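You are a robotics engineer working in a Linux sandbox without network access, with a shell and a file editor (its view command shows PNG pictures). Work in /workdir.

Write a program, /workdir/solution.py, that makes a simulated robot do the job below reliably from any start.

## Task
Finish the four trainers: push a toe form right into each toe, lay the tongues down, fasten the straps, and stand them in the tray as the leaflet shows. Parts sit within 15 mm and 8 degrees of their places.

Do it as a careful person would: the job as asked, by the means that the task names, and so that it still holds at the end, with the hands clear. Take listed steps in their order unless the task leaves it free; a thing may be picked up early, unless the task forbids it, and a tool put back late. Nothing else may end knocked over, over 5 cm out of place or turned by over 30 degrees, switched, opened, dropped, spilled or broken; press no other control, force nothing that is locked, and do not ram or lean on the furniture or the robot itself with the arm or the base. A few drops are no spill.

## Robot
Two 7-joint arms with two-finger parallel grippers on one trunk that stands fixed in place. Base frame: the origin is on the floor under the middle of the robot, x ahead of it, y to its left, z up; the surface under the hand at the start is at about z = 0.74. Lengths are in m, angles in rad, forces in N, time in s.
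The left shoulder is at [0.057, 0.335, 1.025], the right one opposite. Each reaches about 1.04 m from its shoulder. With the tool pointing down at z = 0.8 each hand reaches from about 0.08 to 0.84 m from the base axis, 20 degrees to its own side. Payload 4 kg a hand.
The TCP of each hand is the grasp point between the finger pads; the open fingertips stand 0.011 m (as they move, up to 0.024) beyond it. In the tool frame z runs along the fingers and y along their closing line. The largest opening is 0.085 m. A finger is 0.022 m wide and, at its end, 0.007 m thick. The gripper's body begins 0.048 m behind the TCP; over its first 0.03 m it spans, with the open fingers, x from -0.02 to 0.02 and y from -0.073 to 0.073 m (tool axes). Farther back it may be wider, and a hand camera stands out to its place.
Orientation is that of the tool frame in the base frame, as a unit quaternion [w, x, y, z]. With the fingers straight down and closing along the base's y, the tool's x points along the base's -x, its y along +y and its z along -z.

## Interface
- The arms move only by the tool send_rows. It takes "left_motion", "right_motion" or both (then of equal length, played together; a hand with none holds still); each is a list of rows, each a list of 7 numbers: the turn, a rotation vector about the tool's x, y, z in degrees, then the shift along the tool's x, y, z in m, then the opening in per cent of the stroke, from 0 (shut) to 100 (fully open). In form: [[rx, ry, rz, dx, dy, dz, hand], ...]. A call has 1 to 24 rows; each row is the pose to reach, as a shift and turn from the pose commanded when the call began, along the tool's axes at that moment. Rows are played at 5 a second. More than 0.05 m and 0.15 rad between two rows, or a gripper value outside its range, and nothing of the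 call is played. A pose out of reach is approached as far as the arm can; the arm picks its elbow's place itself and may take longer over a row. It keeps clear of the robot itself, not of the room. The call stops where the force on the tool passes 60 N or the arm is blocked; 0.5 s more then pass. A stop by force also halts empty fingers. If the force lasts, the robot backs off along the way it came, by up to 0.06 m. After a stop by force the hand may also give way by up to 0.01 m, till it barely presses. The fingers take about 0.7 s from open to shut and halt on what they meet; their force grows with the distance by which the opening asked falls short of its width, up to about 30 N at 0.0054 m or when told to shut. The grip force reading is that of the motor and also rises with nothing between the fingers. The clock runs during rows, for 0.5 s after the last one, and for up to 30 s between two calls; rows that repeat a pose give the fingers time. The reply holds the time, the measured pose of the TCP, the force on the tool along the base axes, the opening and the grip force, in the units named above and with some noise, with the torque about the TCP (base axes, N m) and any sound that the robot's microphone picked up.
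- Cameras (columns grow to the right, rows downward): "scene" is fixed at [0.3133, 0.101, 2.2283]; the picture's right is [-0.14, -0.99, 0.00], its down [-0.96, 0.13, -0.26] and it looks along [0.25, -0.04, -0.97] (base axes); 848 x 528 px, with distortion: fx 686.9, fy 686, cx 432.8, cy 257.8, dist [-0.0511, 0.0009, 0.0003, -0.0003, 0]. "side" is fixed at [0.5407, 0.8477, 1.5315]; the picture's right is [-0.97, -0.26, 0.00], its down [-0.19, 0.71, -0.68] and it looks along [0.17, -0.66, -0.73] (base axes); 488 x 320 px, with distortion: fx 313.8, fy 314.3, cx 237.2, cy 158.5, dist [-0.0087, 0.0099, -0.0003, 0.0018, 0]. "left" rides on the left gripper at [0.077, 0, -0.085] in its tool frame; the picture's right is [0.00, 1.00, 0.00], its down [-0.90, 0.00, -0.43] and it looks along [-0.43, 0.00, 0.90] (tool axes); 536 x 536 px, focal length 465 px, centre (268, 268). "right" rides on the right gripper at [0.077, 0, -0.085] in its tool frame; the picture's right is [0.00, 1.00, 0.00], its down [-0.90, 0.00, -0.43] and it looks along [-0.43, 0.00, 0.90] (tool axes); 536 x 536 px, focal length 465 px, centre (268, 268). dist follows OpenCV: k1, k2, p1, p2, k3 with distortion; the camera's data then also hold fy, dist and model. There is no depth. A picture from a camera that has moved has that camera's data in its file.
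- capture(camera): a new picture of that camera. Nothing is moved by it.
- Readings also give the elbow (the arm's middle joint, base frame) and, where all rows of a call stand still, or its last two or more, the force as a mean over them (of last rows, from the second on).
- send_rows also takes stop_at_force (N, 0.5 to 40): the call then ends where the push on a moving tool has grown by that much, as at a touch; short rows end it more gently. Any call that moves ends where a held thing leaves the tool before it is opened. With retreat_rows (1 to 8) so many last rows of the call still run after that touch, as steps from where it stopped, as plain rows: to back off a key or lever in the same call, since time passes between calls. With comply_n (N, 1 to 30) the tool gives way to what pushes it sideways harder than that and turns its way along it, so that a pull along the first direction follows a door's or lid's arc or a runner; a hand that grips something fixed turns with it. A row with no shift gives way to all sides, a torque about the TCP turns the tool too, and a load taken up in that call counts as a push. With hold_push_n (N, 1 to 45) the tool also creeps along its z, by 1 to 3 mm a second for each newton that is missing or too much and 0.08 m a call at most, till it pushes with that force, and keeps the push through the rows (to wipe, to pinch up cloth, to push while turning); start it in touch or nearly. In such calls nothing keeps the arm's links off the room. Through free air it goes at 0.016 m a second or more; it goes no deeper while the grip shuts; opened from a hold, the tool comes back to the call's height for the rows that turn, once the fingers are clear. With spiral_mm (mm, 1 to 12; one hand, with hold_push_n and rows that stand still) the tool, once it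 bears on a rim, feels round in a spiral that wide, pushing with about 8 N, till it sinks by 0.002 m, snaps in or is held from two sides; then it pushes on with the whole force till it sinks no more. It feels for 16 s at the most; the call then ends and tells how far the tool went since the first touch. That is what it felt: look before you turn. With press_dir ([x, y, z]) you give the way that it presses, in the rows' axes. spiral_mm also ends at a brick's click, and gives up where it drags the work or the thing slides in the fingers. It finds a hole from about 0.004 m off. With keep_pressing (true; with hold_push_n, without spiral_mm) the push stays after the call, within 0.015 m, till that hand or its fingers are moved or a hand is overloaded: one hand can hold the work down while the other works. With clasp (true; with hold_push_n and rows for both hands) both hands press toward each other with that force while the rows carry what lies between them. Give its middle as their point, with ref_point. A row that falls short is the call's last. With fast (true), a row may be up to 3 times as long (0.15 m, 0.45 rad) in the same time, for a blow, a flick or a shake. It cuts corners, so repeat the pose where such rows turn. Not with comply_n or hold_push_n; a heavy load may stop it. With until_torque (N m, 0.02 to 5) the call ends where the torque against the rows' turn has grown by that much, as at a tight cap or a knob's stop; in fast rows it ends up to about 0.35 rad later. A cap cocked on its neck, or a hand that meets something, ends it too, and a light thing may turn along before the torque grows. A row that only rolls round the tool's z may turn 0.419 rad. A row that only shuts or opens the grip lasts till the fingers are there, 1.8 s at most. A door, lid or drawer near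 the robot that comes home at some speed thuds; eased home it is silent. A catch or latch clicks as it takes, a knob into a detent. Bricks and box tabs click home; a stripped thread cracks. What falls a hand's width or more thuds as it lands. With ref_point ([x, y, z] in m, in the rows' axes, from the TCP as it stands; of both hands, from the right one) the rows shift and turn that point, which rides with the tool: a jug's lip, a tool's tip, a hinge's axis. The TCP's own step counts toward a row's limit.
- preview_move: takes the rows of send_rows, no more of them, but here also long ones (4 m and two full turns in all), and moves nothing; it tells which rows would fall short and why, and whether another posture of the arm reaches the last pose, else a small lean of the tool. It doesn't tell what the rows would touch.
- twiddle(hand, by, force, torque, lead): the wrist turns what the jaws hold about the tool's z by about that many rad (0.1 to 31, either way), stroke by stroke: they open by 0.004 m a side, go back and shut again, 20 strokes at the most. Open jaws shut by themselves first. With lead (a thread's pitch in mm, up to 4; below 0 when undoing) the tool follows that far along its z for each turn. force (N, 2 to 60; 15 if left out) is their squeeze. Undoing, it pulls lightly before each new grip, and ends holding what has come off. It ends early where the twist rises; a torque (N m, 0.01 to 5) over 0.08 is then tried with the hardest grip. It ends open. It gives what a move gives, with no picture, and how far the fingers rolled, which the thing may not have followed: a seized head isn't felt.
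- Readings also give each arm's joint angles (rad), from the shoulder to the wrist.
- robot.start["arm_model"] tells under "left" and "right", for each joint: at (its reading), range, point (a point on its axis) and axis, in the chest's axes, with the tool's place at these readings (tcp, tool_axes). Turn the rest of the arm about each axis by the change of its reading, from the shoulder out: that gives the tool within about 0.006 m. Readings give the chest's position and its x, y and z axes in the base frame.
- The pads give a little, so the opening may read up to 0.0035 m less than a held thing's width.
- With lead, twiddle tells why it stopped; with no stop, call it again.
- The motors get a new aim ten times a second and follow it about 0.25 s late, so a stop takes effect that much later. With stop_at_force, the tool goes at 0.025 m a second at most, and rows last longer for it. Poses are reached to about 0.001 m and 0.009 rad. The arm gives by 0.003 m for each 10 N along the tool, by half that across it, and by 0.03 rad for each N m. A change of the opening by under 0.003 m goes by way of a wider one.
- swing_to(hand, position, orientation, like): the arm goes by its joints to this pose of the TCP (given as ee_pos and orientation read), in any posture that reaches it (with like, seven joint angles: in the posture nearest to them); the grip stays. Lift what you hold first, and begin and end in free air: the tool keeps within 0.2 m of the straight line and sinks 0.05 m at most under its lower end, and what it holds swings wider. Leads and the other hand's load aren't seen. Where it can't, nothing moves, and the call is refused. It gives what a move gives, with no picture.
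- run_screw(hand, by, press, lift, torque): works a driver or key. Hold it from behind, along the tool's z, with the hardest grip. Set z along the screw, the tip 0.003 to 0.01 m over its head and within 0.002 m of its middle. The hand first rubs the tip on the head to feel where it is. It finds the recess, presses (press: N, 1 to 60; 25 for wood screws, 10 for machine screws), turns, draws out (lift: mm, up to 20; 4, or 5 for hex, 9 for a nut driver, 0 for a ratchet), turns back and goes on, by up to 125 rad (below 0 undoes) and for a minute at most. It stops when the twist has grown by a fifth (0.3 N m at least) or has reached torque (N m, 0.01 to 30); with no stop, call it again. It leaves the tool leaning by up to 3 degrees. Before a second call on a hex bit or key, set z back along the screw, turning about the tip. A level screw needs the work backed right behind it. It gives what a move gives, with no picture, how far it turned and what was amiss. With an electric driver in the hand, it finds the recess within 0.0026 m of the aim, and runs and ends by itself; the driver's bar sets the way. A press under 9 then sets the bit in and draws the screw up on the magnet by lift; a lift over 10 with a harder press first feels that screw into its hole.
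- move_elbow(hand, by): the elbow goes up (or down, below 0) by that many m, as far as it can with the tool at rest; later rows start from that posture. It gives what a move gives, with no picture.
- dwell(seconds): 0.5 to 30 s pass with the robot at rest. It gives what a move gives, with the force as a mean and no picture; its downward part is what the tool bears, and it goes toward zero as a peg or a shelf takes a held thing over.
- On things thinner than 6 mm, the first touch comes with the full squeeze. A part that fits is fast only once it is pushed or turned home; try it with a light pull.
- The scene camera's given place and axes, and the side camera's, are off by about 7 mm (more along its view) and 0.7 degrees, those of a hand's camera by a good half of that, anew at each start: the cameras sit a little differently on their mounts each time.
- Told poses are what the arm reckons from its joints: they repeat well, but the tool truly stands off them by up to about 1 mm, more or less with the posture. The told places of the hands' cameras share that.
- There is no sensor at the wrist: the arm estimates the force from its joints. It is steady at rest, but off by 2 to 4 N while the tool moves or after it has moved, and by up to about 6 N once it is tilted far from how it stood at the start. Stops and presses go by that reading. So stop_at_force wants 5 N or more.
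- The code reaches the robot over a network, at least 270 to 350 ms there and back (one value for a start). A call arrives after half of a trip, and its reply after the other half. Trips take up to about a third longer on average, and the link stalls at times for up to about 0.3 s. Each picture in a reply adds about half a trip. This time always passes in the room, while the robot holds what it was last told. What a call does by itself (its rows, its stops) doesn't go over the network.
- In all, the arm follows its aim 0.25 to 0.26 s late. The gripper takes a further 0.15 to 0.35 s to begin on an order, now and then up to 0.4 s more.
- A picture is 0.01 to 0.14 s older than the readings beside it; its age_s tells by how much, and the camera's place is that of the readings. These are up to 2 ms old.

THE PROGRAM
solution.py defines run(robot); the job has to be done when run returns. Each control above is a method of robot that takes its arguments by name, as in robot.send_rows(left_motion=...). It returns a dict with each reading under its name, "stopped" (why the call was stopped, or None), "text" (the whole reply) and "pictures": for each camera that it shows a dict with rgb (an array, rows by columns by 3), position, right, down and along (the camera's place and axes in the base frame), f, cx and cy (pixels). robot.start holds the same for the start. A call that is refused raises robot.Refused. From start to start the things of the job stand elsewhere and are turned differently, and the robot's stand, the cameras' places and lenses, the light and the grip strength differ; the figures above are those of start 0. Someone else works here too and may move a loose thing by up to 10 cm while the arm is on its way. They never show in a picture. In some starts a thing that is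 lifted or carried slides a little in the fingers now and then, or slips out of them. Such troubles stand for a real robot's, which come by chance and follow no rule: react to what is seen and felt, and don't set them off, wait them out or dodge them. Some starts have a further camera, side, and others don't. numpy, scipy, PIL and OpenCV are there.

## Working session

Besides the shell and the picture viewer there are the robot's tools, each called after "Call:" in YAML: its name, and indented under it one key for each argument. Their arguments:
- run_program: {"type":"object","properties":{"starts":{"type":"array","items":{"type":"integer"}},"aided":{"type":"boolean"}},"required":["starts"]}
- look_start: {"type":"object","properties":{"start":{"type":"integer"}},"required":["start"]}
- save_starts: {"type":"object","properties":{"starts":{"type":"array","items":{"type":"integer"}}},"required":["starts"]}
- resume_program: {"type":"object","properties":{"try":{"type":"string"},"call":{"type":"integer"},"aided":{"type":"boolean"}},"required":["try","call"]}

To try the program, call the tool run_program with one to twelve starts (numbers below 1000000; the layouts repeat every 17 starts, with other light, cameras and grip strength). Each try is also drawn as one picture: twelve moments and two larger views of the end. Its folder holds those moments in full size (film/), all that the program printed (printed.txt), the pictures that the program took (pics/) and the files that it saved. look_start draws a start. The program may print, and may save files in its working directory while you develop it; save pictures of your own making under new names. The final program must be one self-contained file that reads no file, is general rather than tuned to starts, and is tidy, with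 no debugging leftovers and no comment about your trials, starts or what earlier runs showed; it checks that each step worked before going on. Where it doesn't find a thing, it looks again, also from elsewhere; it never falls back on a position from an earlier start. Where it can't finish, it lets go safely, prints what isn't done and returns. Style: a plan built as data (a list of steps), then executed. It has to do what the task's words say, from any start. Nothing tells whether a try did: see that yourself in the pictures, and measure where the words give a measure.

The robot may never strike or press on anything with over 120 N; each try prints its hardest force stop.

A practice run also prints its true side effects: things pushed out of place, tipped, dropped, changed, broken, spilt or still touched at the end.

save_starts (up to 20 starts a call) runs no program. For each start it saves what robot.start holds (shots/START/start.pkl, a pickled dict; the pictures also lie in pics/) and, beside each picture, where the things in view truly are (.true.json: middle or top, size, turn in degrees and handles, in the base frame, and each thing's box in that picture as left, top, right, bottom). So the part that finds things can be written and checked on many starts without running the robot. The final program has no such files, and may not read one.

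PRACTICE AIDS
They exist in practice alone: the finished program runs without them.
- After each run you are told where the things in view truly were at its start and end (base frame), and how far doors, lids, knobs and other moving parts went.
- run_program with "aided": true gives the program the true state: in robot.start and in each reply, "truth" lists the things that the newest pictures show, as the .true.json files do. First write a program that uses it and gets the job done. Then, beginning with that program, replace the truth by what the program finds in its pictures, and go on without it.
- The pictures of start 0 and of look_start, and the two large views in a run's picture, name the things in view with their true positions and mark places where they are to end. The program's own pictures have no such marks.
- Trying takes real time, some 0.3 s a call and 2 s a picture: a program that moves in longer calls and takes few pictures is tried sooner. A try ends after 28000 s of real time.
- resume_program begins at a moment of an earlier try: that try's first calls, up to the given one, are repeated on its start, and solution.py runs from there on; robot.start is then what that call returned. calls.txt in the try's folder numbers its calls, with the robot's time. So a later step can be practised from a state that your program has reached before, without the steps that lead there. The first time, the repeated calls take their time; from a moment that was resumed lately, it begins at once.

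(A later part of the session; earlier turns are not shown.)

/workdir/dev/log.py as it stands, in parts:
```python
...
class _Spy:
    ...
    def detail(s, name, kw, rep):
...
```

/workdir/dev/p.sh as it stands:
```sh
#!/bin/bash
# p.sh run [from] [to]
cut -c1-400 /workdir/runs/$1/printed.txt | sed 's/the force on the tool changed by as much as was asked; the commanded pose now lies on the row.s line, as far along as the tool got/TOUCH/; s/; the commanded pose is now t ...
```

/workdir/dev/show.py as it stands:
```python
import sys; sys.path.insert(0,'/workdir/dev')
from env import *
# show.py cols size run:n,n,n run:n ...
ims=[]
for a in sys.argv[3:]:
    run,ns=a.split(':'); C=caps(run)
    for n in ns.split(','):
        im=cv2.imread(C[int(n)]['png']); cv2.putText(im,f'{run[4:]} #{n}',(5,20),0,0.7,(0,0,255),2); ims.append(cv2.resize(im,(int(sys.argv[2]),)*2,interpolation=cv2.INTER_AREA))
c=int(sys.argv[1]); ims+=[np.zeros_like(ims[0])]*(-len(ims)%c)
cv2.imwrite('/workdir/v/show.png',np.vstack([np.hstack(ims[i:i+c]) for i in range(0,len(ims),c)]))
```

```bash
cd /workdir; dev/p.sh 018_start1 | cut -c1-170 | head -120
```

```text
#14 t35 read_label
  #19 saw blue right (0.704,0.560,41) err(-2.7,0.5,0.1) T/S [60.0, 86.0] = None 0 0
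#19 t66 put_form_in blue right
  #21 saw form (0.900,0.505,61) err(-3.1,0.5,-0.1)
#21 t70 pick_form form [left cost 1.6 at [0.898 0.504 0.818] yaw 65 tilt 40 roll 5]
#29 t91 set_form_down [left cost 1.5 at [0.745 0.145 0.808] yaw 34 tilt 40 roll 5]
   #32 row 8 (left hand): TOUCH [0.3, -1.3, 1.6]
  #38 saw form (0.747,0.146,30) err(-1.7,-0.2,-0.4) z0.745 tilt0
#38 t110 pick_form form [left cost 1.5 at [0.738 0.14  0.819] yaw 30 tilt 50 roll 0]
  #49 saw blue right (0.705,0.561,41) err(-2.3,0.8,0.4) T/S []
   #58 row 5 (left hand): TOUCH [-2.2, -2.9, 6.4]
   #60 send_rows left hand out of reach, approached as far as the arm can: row 6 (row 6: joint 4 at its end (1 is at the shoulder); short by 0.006 m and 0.0 rad) [-1.2, 1
toe form in the blue right: the left hand was stopped on its way
#60 t162 recover
  #64 saw blue right (0.704,0.561,41) err(-2.9,-0.3,-0.1) T/S [60.0, 86.4] form [-11.  -0.  82.] tilt 60 = None 0 0
#64 t171 put_form_in blue right
  #66 saw form (0.906,0.247,-88) err(-2.8,0.3,-0.0)
#66 t175 nudge_form form [left cost 2.1 at [0.872 0.189 0.821] yaw -6 tilt 26 roll 0]
      #73 TRUE MOVE toe form1 [0.909 0.247 0.76 ] -> [0.919 0.256 0.76 ] yaw -168.0 tilt 0
  #78 saw form (0.916,0.257,-79) err(-2.9,0.8,-1.1)
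#78 t207 nudge_form form [left cost 2.6 at [0.916 0.188 0.82 ] yaw 15 tilt 32 roll 0]
      #85 TRUE MOVE toe form1 [0.919 0.256 0.76 ] -> [0.918 0.315 0.76 ] yaw -168.0 tilt 0
  #90 saw form (0.915,0.315,-78) err(-2.7,-0.0,0.1)
#90 t238 nudge_form form [left cost 1.8 at [0.889 0.248 0.82 ] yaw 19 tilt 38 roll 0]
      #97 TRUE MOVE toe form1 [0.918 0.315 0.76 ] -> [0.924 0.32  0.76 ] yaw -166.0 tilt 0
   #97 row 7 (left hand): TOUCH [0.7, 3.3, 0.9]
  #101 saw form (0.921,0.320,-76) err(-2.8,0.3,0.0)
#101 t263 nudge_form form [left cost 1.8 at [0.897 0.252 0.82 ] yaw 19 tilt 38 roll 0]
      #108 TRUE MOVE toe form1 [0.924 0.32  0.76 ] -> [0.948 0.348 0.76 ] yaw -160.0 tilt 0
   #108 row 15 (left hand): TOUCH [-0.5, 1.7, -0.5]
  #114 saw form (0.945,0.348,-70) err(-2.7,0.2,0.5)
#114 t291 nudge_form form [left cost 1.9 at [0.926 0.279 0.819] yaw 21 tilt 45 roll 0]
      #121 TRUE MOVE toe form1 [0.948 0.348 0.76 ] -> [0.986 0.417 0.76 ] yaw -158.0 tilt 0
      #122 TRUE MOVE toe form1 [0.986 0.417 0.76 ] -> [0.986 0.424 0.76 ] yaw -158.0 tilt 0
  #129 saw form (0.984,0.423,-67) err(-2.1,-1.4,0.5)
#129 t325 nudge_form form [left cost 2.6 at [0.951 0.365 0.819] yaw 6 tilt 45 roll 0]
      #136 TRUE MOVE toe form1 [0.986 0.424 0.76 ] -> [0.998 0.448 0.76 ] yaw -141.0 tilt 0
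  #141 saw form (0.885,-0.143,90) err(-2.1,-0.5,-0.5)
#141 t370 nudge_form form [right cost 2.4 at [ 0.848 -0.087  0.82 ] yaw 13 tilt 32 roll 0]
      #148 TRUE MOVE toe form2 [ 0.887 -0.142  0.76 ] -> [ 0.927 -0.182  0.76 ] yaw -15.0 tilt 0
  #153 saw form (1.005,-0.321,15) err(-1.7,-0.5,-0.4)
#153 t398 pick_form form [right cost 1.3 at [ 0.999 -0.323  0.814] yaw 15 tilt 50 roll 0]
#161 t415 set_form_down [right cost 2.2 at [0.743 0.044 0.804] yaw -30 tilt 50 roll 0]
  #170 saw form (0.749,0.039,-29) err(-0.6,-0.5,0.9) z0.745 tilt0
#170 t438 pick_form form [left cost 0.9 at [0.74  0.045 0.819] yaw -29 tilt 50 roll 0]
  #181 saw blue right (0.703,0.560,41) err(-3.7,-1.0,-0.4) T/S [] form [-11.  -0.  82.] tilt 60
   #186 row 9 (left hand): TOUCH [-0.6, 0.7, -1.6]
      INHAND #186 t477 put_form_in:1619 l [0.673 0.535 0.892] g52.2 F[-0.6, 0.7, -1.6] inhand [  4.  -1. -15.] dtilt 52 dyaw -0
toe form in the blue right: the form did not go into the blue right
#187 t480 recover
#188 t481 set_form_down [left cost 2.1 at [0.739 0.047 0.804] yaw -30 tilt 50 roll 0]
      INHAND #191 t493 set_form_down:1517 l [0.739 0.047 0.803] g50.7 F[-0.9, 1.2, 0.8] inhand [  2.  -0. -11.] dtilt 24 dyaw -0
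   #192 row 8 (left hand): TOUCH [0.3, 2.3, 0.7]
      INHAND #192 t495 set_form_down:1519 l [0.739 0.046 0.78 ] g49.2 F[0.3, 2.3, 0.7] inhand [ -0.  -1. -12.] dtilt -0 dyaw -0
  #198 saw blue right (0.700,0.558,39) err(-2.8,0.3,0.3) T/S [59.9, 86.6] form [-13.  -1.  58.] tilt 20 = 53.0 0 0
#198 t507 stroke blue right form_pushes 9
   #203 row 11 (left hand): TOUCH [1.4, -0.7, 0.9]
  #207 saw blue right (0.699,0.555,38) err(-3.2,-0.8,-0.0) T/S [59.9, 86.6] form [-12.  -1.  58.] tilt 19 = 52.0 0 0
#207 t528 stroke blue right form_pushes 9
   #212 row 11 (left hand): TOUCH [-1.3, 0.9, 0.7]
  #216 saw blue right (0.699,0.555,37) err(-2.2,0.2,0.2) T/S [59.9, 86.6] form [-12.  -1.  58.] tilt 19 = 53.0 0 0
#216 t549 stroke blue right form_pushes 9
   #221 row 11 (left hand): TOUCH [-0.7, 0.7, 0.4]
  #225 saw blue right (0.696,0.553,36) err(-2.6,-0.6,0.1) T/S [59.9, 86.8] form [-13.  -2.  58.] tilt 19 = 53.0 0 0
#225 t571 stroke blue right form_pushes 9
   #230 row 10 (left hand): TOUCH [-0.3, -0.3, 2.8]
  #234 saw blue right (0.696,0.553,35) err(-2.2,-0.4,0.1) T/S [59.9, 86.9] form [-13.  -2.  58.] tilt 19 = 53.0 0 0
#234 t592 stroke blue right form_pushes 9
   #239 row 10 (left hand): TOUCH [-0.1, 0.4, 3.5]
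  #243 saw blue right (0.695,0.551,34) err(-2.2,-0.7,-0.0) T/S [59.9, 86.9] form [-12.  -2.  58.] tilt 19 = 53.0 0 0
not done: toe form in the blue right
  #245 saw blue left (0.718,0.371,-0) err(-2.0,-1.0,-0.2) T/S [60.0, 86.0] = None 0 0
#245 t617 put_form_in blue left
  #247 saw form (0.746,0.041,-31) err(-2.4,-0.4,-0.9) z0.745 tilt0
#247 t622 pick_form form [left cost 1.2 at [0.738 0.045 0.819] yaw -31 tilt 45 roll 0]
  #257 saw blue left (0.718,0.370,-1) err(-2.0,-1.7,-0.6) T/S [60.0, 86.0]
   #266 row 5 (left hand): TOUCH [-1.8, -0.3, 0.3]
  #272 saw blue left (0.718,0.370,0) err(-2.0,-1.4,0.1) T/S [60.0, 86.2] form [-6. -6. 83.] tilt 73 = None 0 0
#272 t675 put_form_in blue left
  #275 saw form (0.926,-0.183,74) err(-1.5,-0.9,0.4)
#275 t682 nudge_form form [right cost 1.5 at [ 0.903 -0.124  0.82 ] yaw 10 tilt 38 roll 0]
      #282 TRUE MOVE toe form2 [ 0.927 -0.182  0.76 ] -> [ 0.947 -0.232  0.76 ] yaw -47.0 tilt 0
  #287 saw form (0.995,0.447,-51) err(-2.9,-0.5,0.5)
#287 t713 nudge_form form [left cost 2.2 at [0.957 0.516 0.819] yaw -13 tilt 45 roll 0]
      #293 TRUE MOVE toe form1 [0.998 0.448 0.76 ] -> [1.    0.419 0.76 ] yaw -112.0 tilt 0
  #298 saw form (0.998,0.418,-23) err(-2.3,-0.9,-1.2)
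#298 t740 pick_form form [left cost 2.2 at [0.986 0.422 0.817] yaw -29 tilt 50 roll -5]
#306 t758 set_form_down [left cost 1.2 at [0.737 0.046 0.807] yaw -36 tilt 50 roll -5]
  #315 saw form (0.749,0.041,-29) err(-1.6,-0.3,-0.2) z0.745 tilt0
#315 t781 pick_form form [left cost 1.0 at [0.74  0.046 0.819] yaw -29 tilt 50 roll 0]
  #325 saw blue left (0.718,0.369,-0) err(-2.0,-1.6,-0.1) T/S [60.0, 86.2] form [-6. -6. 83.] tilt 73
      INHAND #329 t810 put_form_in:1618 l [0.662 0.369 0.916] g54.4 F[-1.7, 1.2, 0.9] inhand [-5. -0. -2.] dtilt -27 dyaw 0
   #330 row 9 (left hand): TOUCH [1.0, -0.3, 0.4]
      INHAND #330 t813 put_form_in:1619 l [0.68  0.369 0.888] g51.4 F[1.0, -0.3, 0.4] inhand [ -3.  -1. -12.] dtilt -46 dyaw 0
toe form in the blue left: the form did not go into the blue left
#331 t816 recover
#332 t817 set_form_down [left cost 2.1 at [0.739 0.047 0.804] yaw -30 tilt 50 roll 0]
      INHAND #334 t826 travel:1342 l [0.739 0.047 0.979] g51.1 F[-0.2, 2.1, 0.3] inhand [ -4.  -0. -12.] dtilt 69 dyaw -0
      INHAND #335 t828 set_form_down:1517 l [0.744 0.043 0.818] g50.0 F[1.0, -1.7, 13.1] inhand [-1. -0. -9.] dtilt 59 dyaw -0
   #336 row 4 (left hand): TOUCH [-0.4, 2.7, 0.2]
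#342 t839 search blue left
#346 t845 search blue left
toe form in the blue left: lost sight of the blue left
#350 t852 recover
#350 t852 search blue left
#354 t858 search blue left
#358 t864 search blue left
toe form in the blue left: lost sight of the blue left
#362 t870 recover
#362 t870 search blue left
#366 t876 search blue left
#370 t882 search blue left
toe form in the blue left: lost sight of the blue left
#374 t889 recover
#374 t889 search blue left
#378 t895 search blue left
#382 t901 search blue left
toe form in the blue left: lost sight of the blue left
#386 t907 recover
#386 t907 search blue left
```

```bash
cd /workdir && cat > dev/d.sh <<'EOF'
#!/bin/bash
# d.sh run from to : detail lines
awk -v a=$2 -v b=$3 '{n=substr($1,2)+0; if(n>=a&&n<=b) print}' /workdir/runs/$1/detail.txt | sed -E 's/ trainer \([^)]*\)//; s/ z0.740 tilt0//; s/ +/ /g; s/\. / /g; s/\.\]/]/g'
EOF
chmod +x dev/d.sh; dev/d.sh 018_start1 50 61; dev/d.sh 018_start1 200 204; dev/d.sh 018_start1 258 270;  dev/p.sh 018_start1 | grep -v -E "search|recover|lost sight" | sed -n '106,$p' | cut -c1-150
```

```text
#50 t141 travel:1342 l [0.645 0.508 1.026] g57.0 F[-1.6, 1.8, -0.7] inhand [3 0 0] dtilt 0 dyaw 1
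#51 t142 put_form_in:1616 l [0.645 0.508 0.945] g57.0 F[-0.7, 1.7, 0.1] inhand [ 3 -1 0] dtilt 0 dyaw 1
#53 t145 put_form_in:1618 l [0.66 0.522 0.915] g57.0 F[-0.9, -0.5, -0.6] inhand [ 2 -0 0] dtilt 0 dyaw 1 | blue right err(-2.3,0.8,0.4) T/S [60.0, 86.0]
#54 t149 put_form_in:1619 l [0.694 0.551 0.849] g56.2 F[-2.4, -1.3, 3.7] inhand [ 2 -0 0] dtilt -1 dyaw 1 | blue right err(-2.3,-0.2,0.4) T/S [60.0, 86.2] form [-11 1 96] tilt 55
#55 t151 put_form_in:1626 l [0.694 0.552 0.847] g64.8 F[-0.6, -1.0, 0.7] | blue right err(-2.3,-0.2,0.4) T/S [60.0, 86.3] form [-11 1 83] tilt 65
#56 t153 put_form_in:1627 l [0.678 0.537 0.886] g64.8 F[-1.5, -0.8, 1.2] | blue right err(-2.3,-0.2,0.4) T/S [60.0, 86.3] form [-11 1 83] tilt 65
#57 t155 put_form_in:1628 l [0.677 0.536 0.886] g33.7 F[-0.8, 1.4, -0.1] | blue right err(-2.3,-0.2,0.4) T/S [60.0, 86.3] form [-11 1 83] tilt 65
#58 t157 put_form_in:1630 l [0.678 0.535 0.891] g24.8 F[-2.2, -2.9, 6.4] | blue right err(-2.3,-0.2,0.4) T/S [60.0, 86.4] form [-11 1 82] tilt 61
#59 t160 put_form_in:1631 l [0.678 0.536 0.893] g46.2 F[-0.3, -0.4, 0.3] | blue right err(-2.3,-0.2,0.4) T/S [60.0, 86.4] form [-11 -0 82] tilt 60
#60 t162 put_form_in:1632 l [0.682 0.54 0.921] g46.2 F[-1.2, 1.1, -0.2] | blue right err(-2.3,-0.2,0.4) T/S [60.0, 86.4] form [-11 -0 82] tilt 60
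#61 t164 rise:1337 l [0.645 0.526 0.978] g46.2 F[-1.9, 1.9, -2.0]
#200 t514 travel:1342 l [0.638 0.507 0.98 ] g0.0 F[0.1, 1.4, -0.9]
#201 t515 stroke:1639 l [0.638 0.507 0.886] g0.0 F[-1.6, 2.0, 1.1] | blue right err(-2.8,0.3,0.3) T/S [59.9, 86.6] form [-13 -1 58] tilt 20
#203 t519 stroke:1641 l [0.639 0.507 0.846] g0.0 F[1.4, -0.7, 0.9] | blue right err(-1.8,2.3,1.3) T/S [59.9, 86.6] form [-12 -1 58] tilt 19
#204 t522 rise:1337 l [0.638 0.507 0.981] g0.0 F[-1.8, 1.4, -1.4]
#258 t648 travel:1342 l [0.639 0.371 1.025] g55.9 F[0.4, -0.9, -1.3] inhand [ 2 -0 -0] dtilt -0 dyaw 1
#259 t649 put_form_in:1616 l [0.645 0.371 0.944] g55.9 F[-0.1, 0.7, 0.8] inhand [ 2 -0 0] dtilt 0 dyaw 1
#261 t651 put_form_in:1618 l [0.663 0.371 0.914] g55.9 F[-1.1, -0.8, 0.5] inhand [ 1 -1 -0] dtilt -0 dyaw 1 | blue left err(-2.0,-1.7,-0.6) T/S [60.0, 86.0]
#262 t656 put_form_in:1619 l [0.706 0.37 0.847] g55.9 F[-2.2, 0.2, 4.1] inhand [ 2 -0 0] dtilt -0 dyaw 0 | blue left err(-2.0,-0.7,-0.6) T/S [60.0, 86.1] form [-12 -1 95] tilt 58
#263 t658 put_form_in:1626 l [0.706 0.37 0.846] g65.5 F[0.2, 0.0, -1.5] | blue left err(-2.0,-0.7,-0.6) T/S [60.0, 86.1] form [-6 -5 83] tilt 72
#264 t660 put_form_in:1627 l [0.682 0.371 0.887] g65.5 F[-1.1, -1.8, -0.4] | blue left err(-2.0,-0.7,-0.6) T/S [60.0, 86.1] form [-6 -5 83] tilt 72
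#265 t662 put_form_in:1628 l [0.683 0.371 0.888] g37.7 F[-0.2, 2.3, 0.8] | blue left err(-2.0,-0.7,-0.6) T/S [60.0, 86.1] form [-6 -7 83] tilt 73
#266 t664 put_form_in:1630 l [0.684 0.371 0.888] g37.7 F[-1.8, -0.3, 0.3] | blue left err(-2.0,-0.7,-0.6) T/S [60.0, 86.2] form [-5 -7 83] tilt 74
#267 t666 put_form_in:1631 l [0.684 0.371 0.887] g45.9 F[-1.7, -0.2, -2.4] | blue left err(-2.0,-0.7,-0.6) T/S [60.0, 86.2] form [-6 -6 83] tilt 73
#268 t668 put_form_in:1632 l [0.695 0.371 0.936] g45.9 F[-3.6, 0.0, -2.0] | blue left err(-2.0,-0.7,-0.6) T/S [60.0, 86.2] form [-6 -6 83] tilt 73
#269 t670 put_form_in:1633 l [0.665 0.37 0.978] g45.9 F[-0.4, 0.3, -0.4]
#270 t672 begin:1363 l [0.665 0.37 0.978] g84.7 F[0.8, 0.0, -0.3]
  #438 saw form (0.746,0.139,31) err(-1.6,-0.7,0.9) z0.745 tilt0
#438 t1010 pick_form form [right cost 2.1 at [0.739 0.135 0.819] yaw 31 tilt 45 roll 0]
  #449 saw green right (0.692,-0.191,4) err(-1.4,1.4,0.3) T/S [60.0, 86.0]
      #458 TRUE MOVE green right [ 0.693 -0.192  0.793] -> [ 0.699 -0.19   0.793] yaw -86.0 tilt 0
   #458 row 8 (right hand): TOUCH [0.6, -1.2, -1.4]
  #464 saw green right (0.698,-0.190,4) err(-1.5,-0.2,-0.2) T/S [59.9, 86.7] form [14. -2. 42.] tilt 2 = 35.0 0 0
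#464 t1066 stroke green right form_pushes 9
   #469 row 12 (right hand): TOUCH [0.6, 0.7, -0.6]
  #473 saw green right (0.695,-0.191,3) err(-0.9,-0.2,-0.2) T/S [59.9, 87.0] form [15. -2. 42.] tilt 2 = 35.0 0 0
#473 t1086 stroke green right form_pushes 9
   #478 row 12 (right hand): TOUCH [-0.8, 0.1, -1.4]
  #482 saw green right (0.692,-0.192,2) err(-0.9,0.3,0.1) T/S [59.9, 87.6] form [15. -2. 42.] tilt 2 = 35.0 0 0
#482 t1105 stroke green right form_pushes 9
   #487 row 12 (right hand): TOUCH [0.8, -0.3, -2.2]
  #491 saw green right (0.689,-0.193,1) err(-1.4,0.3,0.2) T/S [59.8, 87.9] form [14. -1. 42.] tilt 2 = 34.0 0 0
#491 t1125 stroke green right form_pushes 9
   #496 row 12 (right hand): TOUCH [0.7, -0.1, -1.1]
  #500 saw green right (0.686,-0.194,0) err(-1.3,-0.6,-0.6) T/S [59.7, 87.9] form [14. -2. 42.] tilt 2 = 36.0 0 0
#500 t1144 stroke green right form_pushes 9
   #505 row 12 (right hand): TOUCH [-0.3, -0.1, -0.9]
  #509 saw green right (0.683,-0.194,-0) err(-1.3,0.0,-0.1) T/S [59.6, 88.0] form [15. -2. 42.] tilt 2 = 35.0 0 0
#509 t1164 stroke green right form_pushes 9
   #514 row 12 (right hand): TOUCH [0.7, -0.8, -2.4]
  #518 saw green right (0.680,-0.194,-1) err(-1.3,0.6,0.1) T/S [59.5, 88.0] form [14. -2. 42.] tilt 2 = 36.0 0 0
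not done: toe form in the green right
  #520 saw green left (0.682,-0.365,12) err(-0.4,0.3,-0.2) T/S [60.0, 86.0] = None 0 0
#520 t1188 put_form_in green left
  #522 saw form (0.946,-0.232,42) err(-1.4,-0.4,-0.9)
#522 t1193 pick_form form [right cost 0.2 at [ 0.937 -0.24   0.814] yaw 42 tilt 50 roll 0]
  #532 saw green left (0.681,-0.365,11) err(-1.4,0.1,-0.5) T/S [60.0]
      #540 TRUE MOVE green left [ 0.682 -0.365  0.793] -> [ 0.688 -0.4    0.793] yaw -78.0 tilt 0
  #548 saw green left (0.687,-0.400,12) err(-1.4,0.3,-0.3) T/S [59.9, 88.0] form [-7.  9. 84.] tilt 94 = None 0 0
#548 t1252 move_shoe green left [right cost 0.4 at [ 0.655 -0.406  0.864] yaw 12 tilt 0 roll 0]
   #552 row 12 (right hand): TOUCH [0.4, 0.3, 0.9]
toe form in the green left: the right hand was stopped on its way
Traceback (most recent call last):
  File "solution.py", line 1788, in carry_out
    step.act(step.shoe)
    ~~~~~~~~^^^^^^^^^^^
  File "solution.py", line 1647, in fill
    self.make_room(shoe)
    ~~~~~~~~~~~~~~^^^^^^
  File "solution.py", line 1721, in make_room
    self.move_shoe(shoe, min(moves, key=lambda entry: entry[0], default=(0, None))[1])
    ~~~~~~~~~~~~~~^^^^^^^^^^^^^^^^^^^^^^^^^^^^^^^^^^^^^^^^^^^^^^^^^^^^^^^^^^^^^^^^^^^^
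  File "solution.py", line 1888, in wrapper
    r = f(self, *a, **k)
  File "solution.py", line 1670, in move_shoe
    hand.must_move(down, 0.005, touch=12)
    ~~~~~~~~~~~~~~^^^^^^^^^^^^^^^^^^^^^^^
  File "solution.py", line 832, in must_move
    raise Setback(f"the {self.side} hand was stopped on its way")
<run_path>.Setback: the right hand was stopped on its way
During handling of the above exception, another exception occurred:
Traceback (most recent call last):
  File "solution.py", line 1903, in run
    try: _run(spy)
         ~~~~^^^^^
  File "solution.py", line 1800, in run
    if step.shoe in given_up or not carry_out(worker, step):
                                    ~~~~~~~~~^^^^^^^^^^^^^^
  File "solution.py", line 1791, in carry_out
  File "solution.py", line 1893, in wrapper
    if spy.setbacks > 9: raise RuntimeError('too many setbacks')
                         ^^^^^^^^^^^^^^^^^^^^^^^^^^^^^^^^^^^^^^^
RuntimeError: too many setbacks
END 553 calls 1267.0 s; cpu 89
```

```bash
cd /workdir && dev/p.sh 018_start12 | grep -v -E "saw form" | cut -c1-160
```

```text
#14 t35 read_label
   #15 REFUSED swing_to it found no way there; nothing moved
   #17 REFUSED swing_to it found no way there; nothing moved
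  #22 saw blue right (0.655,0.543,9) err(-0.1,-0.2,0.4) T/S [60.0, 86.0] = None 0 0
#22 t68 put_form_in blue right
#24 t73 pick_form form [left cost 0.5 at [0.892 0.48  0.815] yaw 5 tilt 30 roll -0]
#32 t92 set_form_down [left cost 3.3 at [0.604 0.026 0.805] yaw -146 tilt 30 roll -0]
#41 t121 pick_form form [left cost 1.6 at [0.591 0.017 0.819] yaw 34 tilt 50 roll 0]
  #52 saw blue right (0.655,0.543,10) err(-0.1,-0.2,0.7) T/S [60.0]
      INHAND #53 t152 travel:1342 l [0.581 0.531 1.025] g52.0 F[-1.4, -2.5, 0.3] inhand [ 2. -0. -8.] dtilt 0 dyaw -0
   #61 row 5 (left hand): TOUCH [-2.1, -2.8, 0.7]
  #67 saw blue right (0.655,0.543,9) err(0.4,0.5,0.1) T/S [59.9, 86.7] form [-8.  0. 82.] tilt 64 = None 0 0
#67 t181 put_form_in blue right
#69 t186 nudge_form form [left cost 1.1 at [0.861 0.362 0.821] yaw -43 tilt 26 roll 0]
      #76 TRUE MOVE toe form1 [0.843 0.291 0.76 ] -> [0.83  0.261 0.76 ] yaw -156.0 tilt 0
#81 t218 pick_form form [left cost 1.4 at [0.826 0.267 0.815] yaw -66 tilt 40 roll 0]
  #91 saw blue right (0.655,0.543,9) err(-0.1,0.4,0.4) T/S [59.9] form [-8.  0. 82.] tilt 64
      #96 TRUE MOVE blue right [0.66  0.544 0.793] -> [0.72  0.554 0.793] yaw -76.0 tilt 0
   #96 row 16 (left hand): TOUCH [-0.9, -1.3, 2.7]
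      INHAND #96 t256 put_form_in:1619 l [0.636 0.54  0.861] g53.7 F[-0.9, -1.3, 2.7] inhand [-9. -1. -5.] dtilt -39 dyaw -0
toe form in the blue right: the form did not go into the blue right
#97 t260 recover
#98 t261 set_form_down [left cost 1.7 at [0.687 0.139 0.805] yaw -26 tilt 40 roll 0]
      INHAND #100 t270 travel:1342 l [0.686 0.139 0.98 ] g53.7 F[-1.5, -2.7, 1.3] inhand [-8. -1. -6.] dtilt 38 dyaw -0
   #102 row 8 (left hand): TOUCH [-1.1, -2.9, 0.8]
      INHAND #102 t274 set_form_down:1519 l [0.687 0.139 0.78 ] g50.7 F[-1.1, -2.9, 0.8] inhand [ -0.   0. -10.] dtilt -0 dyaw -0
  #110 saw blue right (0.718,0.553,13) err(0.5,0.7,-0.0) T/S [59.9, 87.3] form [14. -2. 42.] tilt 2 = 36.0 0 0
#110 t288 stroke blue right form_pushes 9
      #115 TRUE MOVE toe form0 [0.732 0.553 0.782] -> [0.75  0.556 0.782] yaw -80.0 tilt 0
      #116 TRUE MOVE toe form0 [0.75  0.556 0.782] -> [0.787 0.566 0.783] yaw -79.0 tilt 1
      #116 TRUE MOVE blue right [0.715 0.551 0.793] -> [0.738 0.554 0.793] yaw -77.0 tilt 0
  #121 saw blue right (0.738,0.555,12) err(0.0,0.6,-0.6) T/S [59.9, 88.0] form [50.  1. 43.] tilt 1 = 2.0 0 0
  #123 saw blue left (0.634,0.385,1) err(0.5,0.7,0.5) T/S [60.0, 86.0] = None 0 0
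#123 t319 put_form_in blue left
#125 t324 pick_form form [left cost 1.0 at [0.685 0.14  0.819] yaw -26 tilt 45 roll 0]
      INHAND #134 t344 travel:1342 l [0.539 0.262 1.016] g52.0 F[-1.3, -3.6, 0.2] inhand [ 1. -1. -8.] dtilt -0 dyaw 0
  #135 saw blue left (0.634,0.384,1) err(0.5,0.0,0.4) T/S [60.0, 86.0]
      INHAND #136 t350 travel:1342 l [0.566 0.383 1.028] g52.0 F[-1.4, -2.9, -0.1] inhand [ 1. -1. -1.] dtilt -0 dyaw -1
  #150 saw blue left (0.634,0.383,2) err(0.0,-0.7,-0.4) T/S [60.0, 86.2] form [-7.  1. 56.] tilt 17 = 47.0 0 0
#150 t378 stroke blue left form_pushes 9
      #155 TRUE MOVE blue left [0.634 0.384 0.793] -> [0.647 0.384 0.793] yaw -87.0 tilt 0
      #155 TRUE MOVE toe form1 [0.627 0.385 0.796] -> [0.663 0.386 0.787] yaw -87.0 tilt 7
      #156 TRUE MOVE toe form1 [0.663 0.386 0.787] -> [0.704 0.386 0.783] yaw -88.0 tilt 1
  #161 saw blue left (0.655,0.384,2) err(1.5,-0.2,0.3) T/S [59.9, 86.9] form [51.  0. 43.] tilt 1 = 2.0 0 0
  #164 saw green right (0.663,-0.246,-1) err(1.7,-1.0,-0.4) T/S [60.0, 86.0] = None 0 0
#164 t412 put_form_in green right
#166 t416 nudge_form form [right cost 1.2 at [ 0.831 -0.124  0.82 ] yaw 10 tilt 32 roll 0]
      #173 TRUE MOVE toe form2 [ 0.877 -0.185  0.76 ] -> [ 0.908 -0.216  0.76 ] yaw 130.0 tilt 0
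#179 t446 pick_form form [right cost 1.0 at [ 0.906 -0.221  0.818] yaw 39 tilt 30 roll 5]
   #187 row 6 (right hand): the held thing left the tool [-0.9, -0.3, -3.4]
      INHAND #187 t466 pick_form:1513 r [ 0.883 -0.222  0.958] g0.0 F[-0.9, -0.3, -3.4] inhand [ -65.  -13. -199.] dtilt 169 dyaw 105
toe form in the green right: the right hand was stopped on its way
#187 t466 recover
#190 t471 search form
  #195 saw green right (0.662,-0.246,-2) err(0.7,-1.2,-0.6) T/S [60.0, 86.0] = None 0 0
#195 t482 put_form_in green right
#197 t487 pick_form form [right cost 3.2 at [ 0.919 -0.165  0.819] yaw -50 tilt 51 roll -9]
      INHAND #204 t506 pick_form:1513 r [ 0.919 -0.166  0.819] g58.1 F[1.3, -0.4, -2.6] inhand [ -4.   2. -10.] dtilt 169 dyaw 180
#205 t508 set_form_down [right cost 7.7 at [0.583 0.129 0.809] yaw -21 tilt 51 roll -9]
#214 t526 search form
#218 t534 search form
toe form in the green right: lost sight of the form
#225 t551 recover
#225 t551 search form
  #230 saw green right (0.662,-0.246,-2) err(1.2,-0.7,-0.6) T/S [60.0, 86.0] = None 0 0
#230 t564 put_form_in green right
#233 t572 search form
#237 t580 search form
toe form in the green right: lost sight of the form
#241 t590 recover
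#241 t590 search form
  #246 saw green right (0.662,-0.246,-2) err(1.2,-0.7,-0.6) T/S [60.0, 86.0] = None 0 0
#246 t602 put_form_in green right
#249 t610 search form
#253 t619 search form
toe form in the green right: lost sight of the form
#257 t628 recover
#257 t628 search form
  #262 saw green right (0.662,-0.246,-1) err(1.2,-1.0,-0.5) T/S [60.0, 86.0] = None 0 0
#262 t641 put_form_in green right
#265 t648 search form
#269 t657 search form
toe form in the green right: lost sight of the form
#273 t666 recover
#273 t666 search form
  #278 saw green right (0.662,-0.245,-2) err(0.7,-0.3,-0.6) T/S [60.0, 86.0] = None 0 0
#278 t679 put_form_in green right
#281 t687 search form
#285 t696 search form
toe form in the green right: lost sight of the form
#289 t704 recover
#289 t704 search form
  #294 saw green right (0.662,-0.246,-1) err(0.7,-1.0,-0.4) T/S [60.0, 86.0] = None 0 0
#294 t717 put_form_in green right
#297 t725 search form
#301 t734 search form
toe form in the green right: lost sight of the form
#305 t743 recover
#305 t743 search form
  #310 saw green right (0.662,-0.246,-1) err(1.2,-0.5,-0.2) T/S [60.0, 86.0] = None 0 0
not done: toe form in the green right
  #312 saw green left (0.666,-0.417,27) err(0.5,-0.4,-0.8) T/S [60.0, 86.0] = inf 0 0
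#312 t760 move_shoe green left [right cost 3.0 at [ 0.611 -0.416  0.888] yaw 37 tilt 10 roll 0]
      #318 TRUE MOVE green left [ 0.665 -0.417  0.793] -> [ 0.668 -0.426  0.793] yaw -66.0 tilt 0
      INHAND #319 t779 move_shoe:1675 r [ 0.611 -0.416  0.829] g8.2 F[2.1, 1.0, 1.2] inhand [-2. -9. -0.] dtilt -0 dyaw -3
      INHAND #320 t781 move_shoe:1675 r [ 0.613 -0.359  0.828] g8.2 F[-1.9, 0.3, -1.5] inhand [-1. -9. 10.] dtilt 18 dyaw -2
  #327 saw green left (0.665,-0.390,1) err(1.6,-0.5,0.3) T/S [59.9, 82.7]
#327 t794 stroke green left form_pushes 9
  #338 saw green left (0.664,-0.391,2) err(0.6,-0.9,-0.3) T/S [59.9, 82.7] = None 0 0
#338 t822 put_form_in green left
#341 t830 search form
#345 t839 search form
toe form in the green left: lost sight of the form
#349 t847 recover
#349 t847 search form
  #354 saw green left (0.664,-0.391,2) err(1.1,-0.8,-0.3) T/S [59.9, 82.7] = None 0 0
#354 t860 put_form_in green left
#357 t868 search form
#361 t877 search form
toe form in the green left: lost sight of the form
#365 t886 recover
Traceback (most recent call last):
  File "solution.py", line 1788, in carry_out
    step.act(step.shoe)
    ~~~~~~~~^^^^^^^^^^^
  File "solution.py", line 1649, in fill
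    self.put_form_in(shoe)
    ~~~~~~~~~~~~~~~~^^^^^^
  File "solution.py", line 1888, in wrapper
    r = f(self, *a, **k)
  File "solution.py", line 1609, in put_form_in
    self.fetch_form(hand, [grip for grip in LEAD_GRIPS if self.best(
    ~~~~~~~~~~~~~~~^^^^^^^^^^^^^^^^^^^^^^^^^^^^^^^^^^^^^^^^^^^^^^^^^
  File "solution.py", line 1597, in fetch_form
    self.look_at(form)
    ~~~~~~~~~~~~^^^^^^
  File "solution.py", line 1888, in wrapper
    r = f(self, *a, **k)
  File "solution.py", line 1445, in look_at
    raise Setback(f"lost sight of the {thing}")
<run_path>.Setback: lost sight of the form
During handling of the above exception, another exception occurred:
Traceback (most recent call last):
  File "solution.py", line 1903, in run
    try: _run(spy)
         ~~~~^^^^^
  File "solution.py", line 1800, in run
    if step.shoe in given_up or not carry_out(worker, step):
                                    ~~~~~~~~~^^^^^^^^^^^^^^
  File "solution.py", line 1791, in carry_out
    worker.recover()
    ~~~~~~~~~~~~~~^^
  File "solution.py", line 1893, in wrapper
    if spy.setbacks > 9: raise RuntimeError('too many setbacks')
                         ^^^^^^^^^^^^^^^^^^^^^^^^^^^^^^^^^^^^^^^
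RuntimeError: too many setbacks
END 365 calls 885.6 s; cpu 95
```

```bash
cd /workdir && dev/d.sh 018_start12 183 187; dev/d.sh 018_start1 536 541;  python3 dev/show.py 4 400 018_start1:64,272,342,548 018_start12:197,214,312,365
```

```text
#184 t460 pick_form:1506 r [ 0.906 -0.221 0.768] g74.5 F[-0.8, 0.2, -2.5]
#185 t462 pick_form:1508 r [ 0.906 -0.221 0.77 ] g54.1 F[-1.6, 0.0, -0.6]
#186 t464 pick_form:1513 r [ 0.905 -0.221 0.818] g53.0 F[-1.0, -0.9, -3.8] inhand [-1 0 -2] dtilt 4 dyaw 0
#187 t466 pick_form:1513 r [ 0.883 -0.222 0.958] g0.0 F[-0.9, -0.3, -3.4] inhand [ -65 -13 -199] dtilt 169 dyaw 105
#536 t1228 put_form_in:1618 r [ 0.626 -0.376 0.916] g56.2 F[-0.8, -0.6, 0.2] inhand [2 0 1] dtilt 0 dyaw 0 | green left err(-1.4,0.1,-0.5) T/S [60.0, 86.0]
#537 t1232 put_form_in:1619 r [ 0.667 -0.367 0.848] g56.2 F[-0.2, -1.2, 1.4] inhand [3 0 0] dtilt 0 dyaw 0 | green left err(-1.4,0.1,-0.5) T/S [60.0, 86.1] form [-11 1 95] tilt 58
#538 t1234 put_form_in:1626 r [ 0.667 -0.368 0.847] g64.8 F[0.7, -0.2, 0.6] | green left err(-1.4,0.1,-0.5) T/S [60.0, 86.1] form [-4 6 82] tilt 82
#539 t1236 put_form_in:1627 r [ 0.646 -0.372 0.888] g64.8 F[-0.2, -0.8, -3.2] | green left err(-1.4,0.1,-0.5) T/S [60.0, 86.1] form [-4 6 82] tilt 82
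#540 t1239 put_form_in:1628 r [ 0.646 -0.372 0.887] g1.1 F[0.8, 0.1, -1.6] | green left err(-7.4,35.1,-0.5) T/S [59.9, 88.0] form [-6 11 89] tilt 87
#541 t1241 put_form_in:1631 r [ 0.646 -0.372 0.887] g45.9 F[0.8, 0.8, -1.2] | green left err(-7.4,35.1,-0.5) T/S [59.9, 88.0] form [-7 9 84] tilt 94
```

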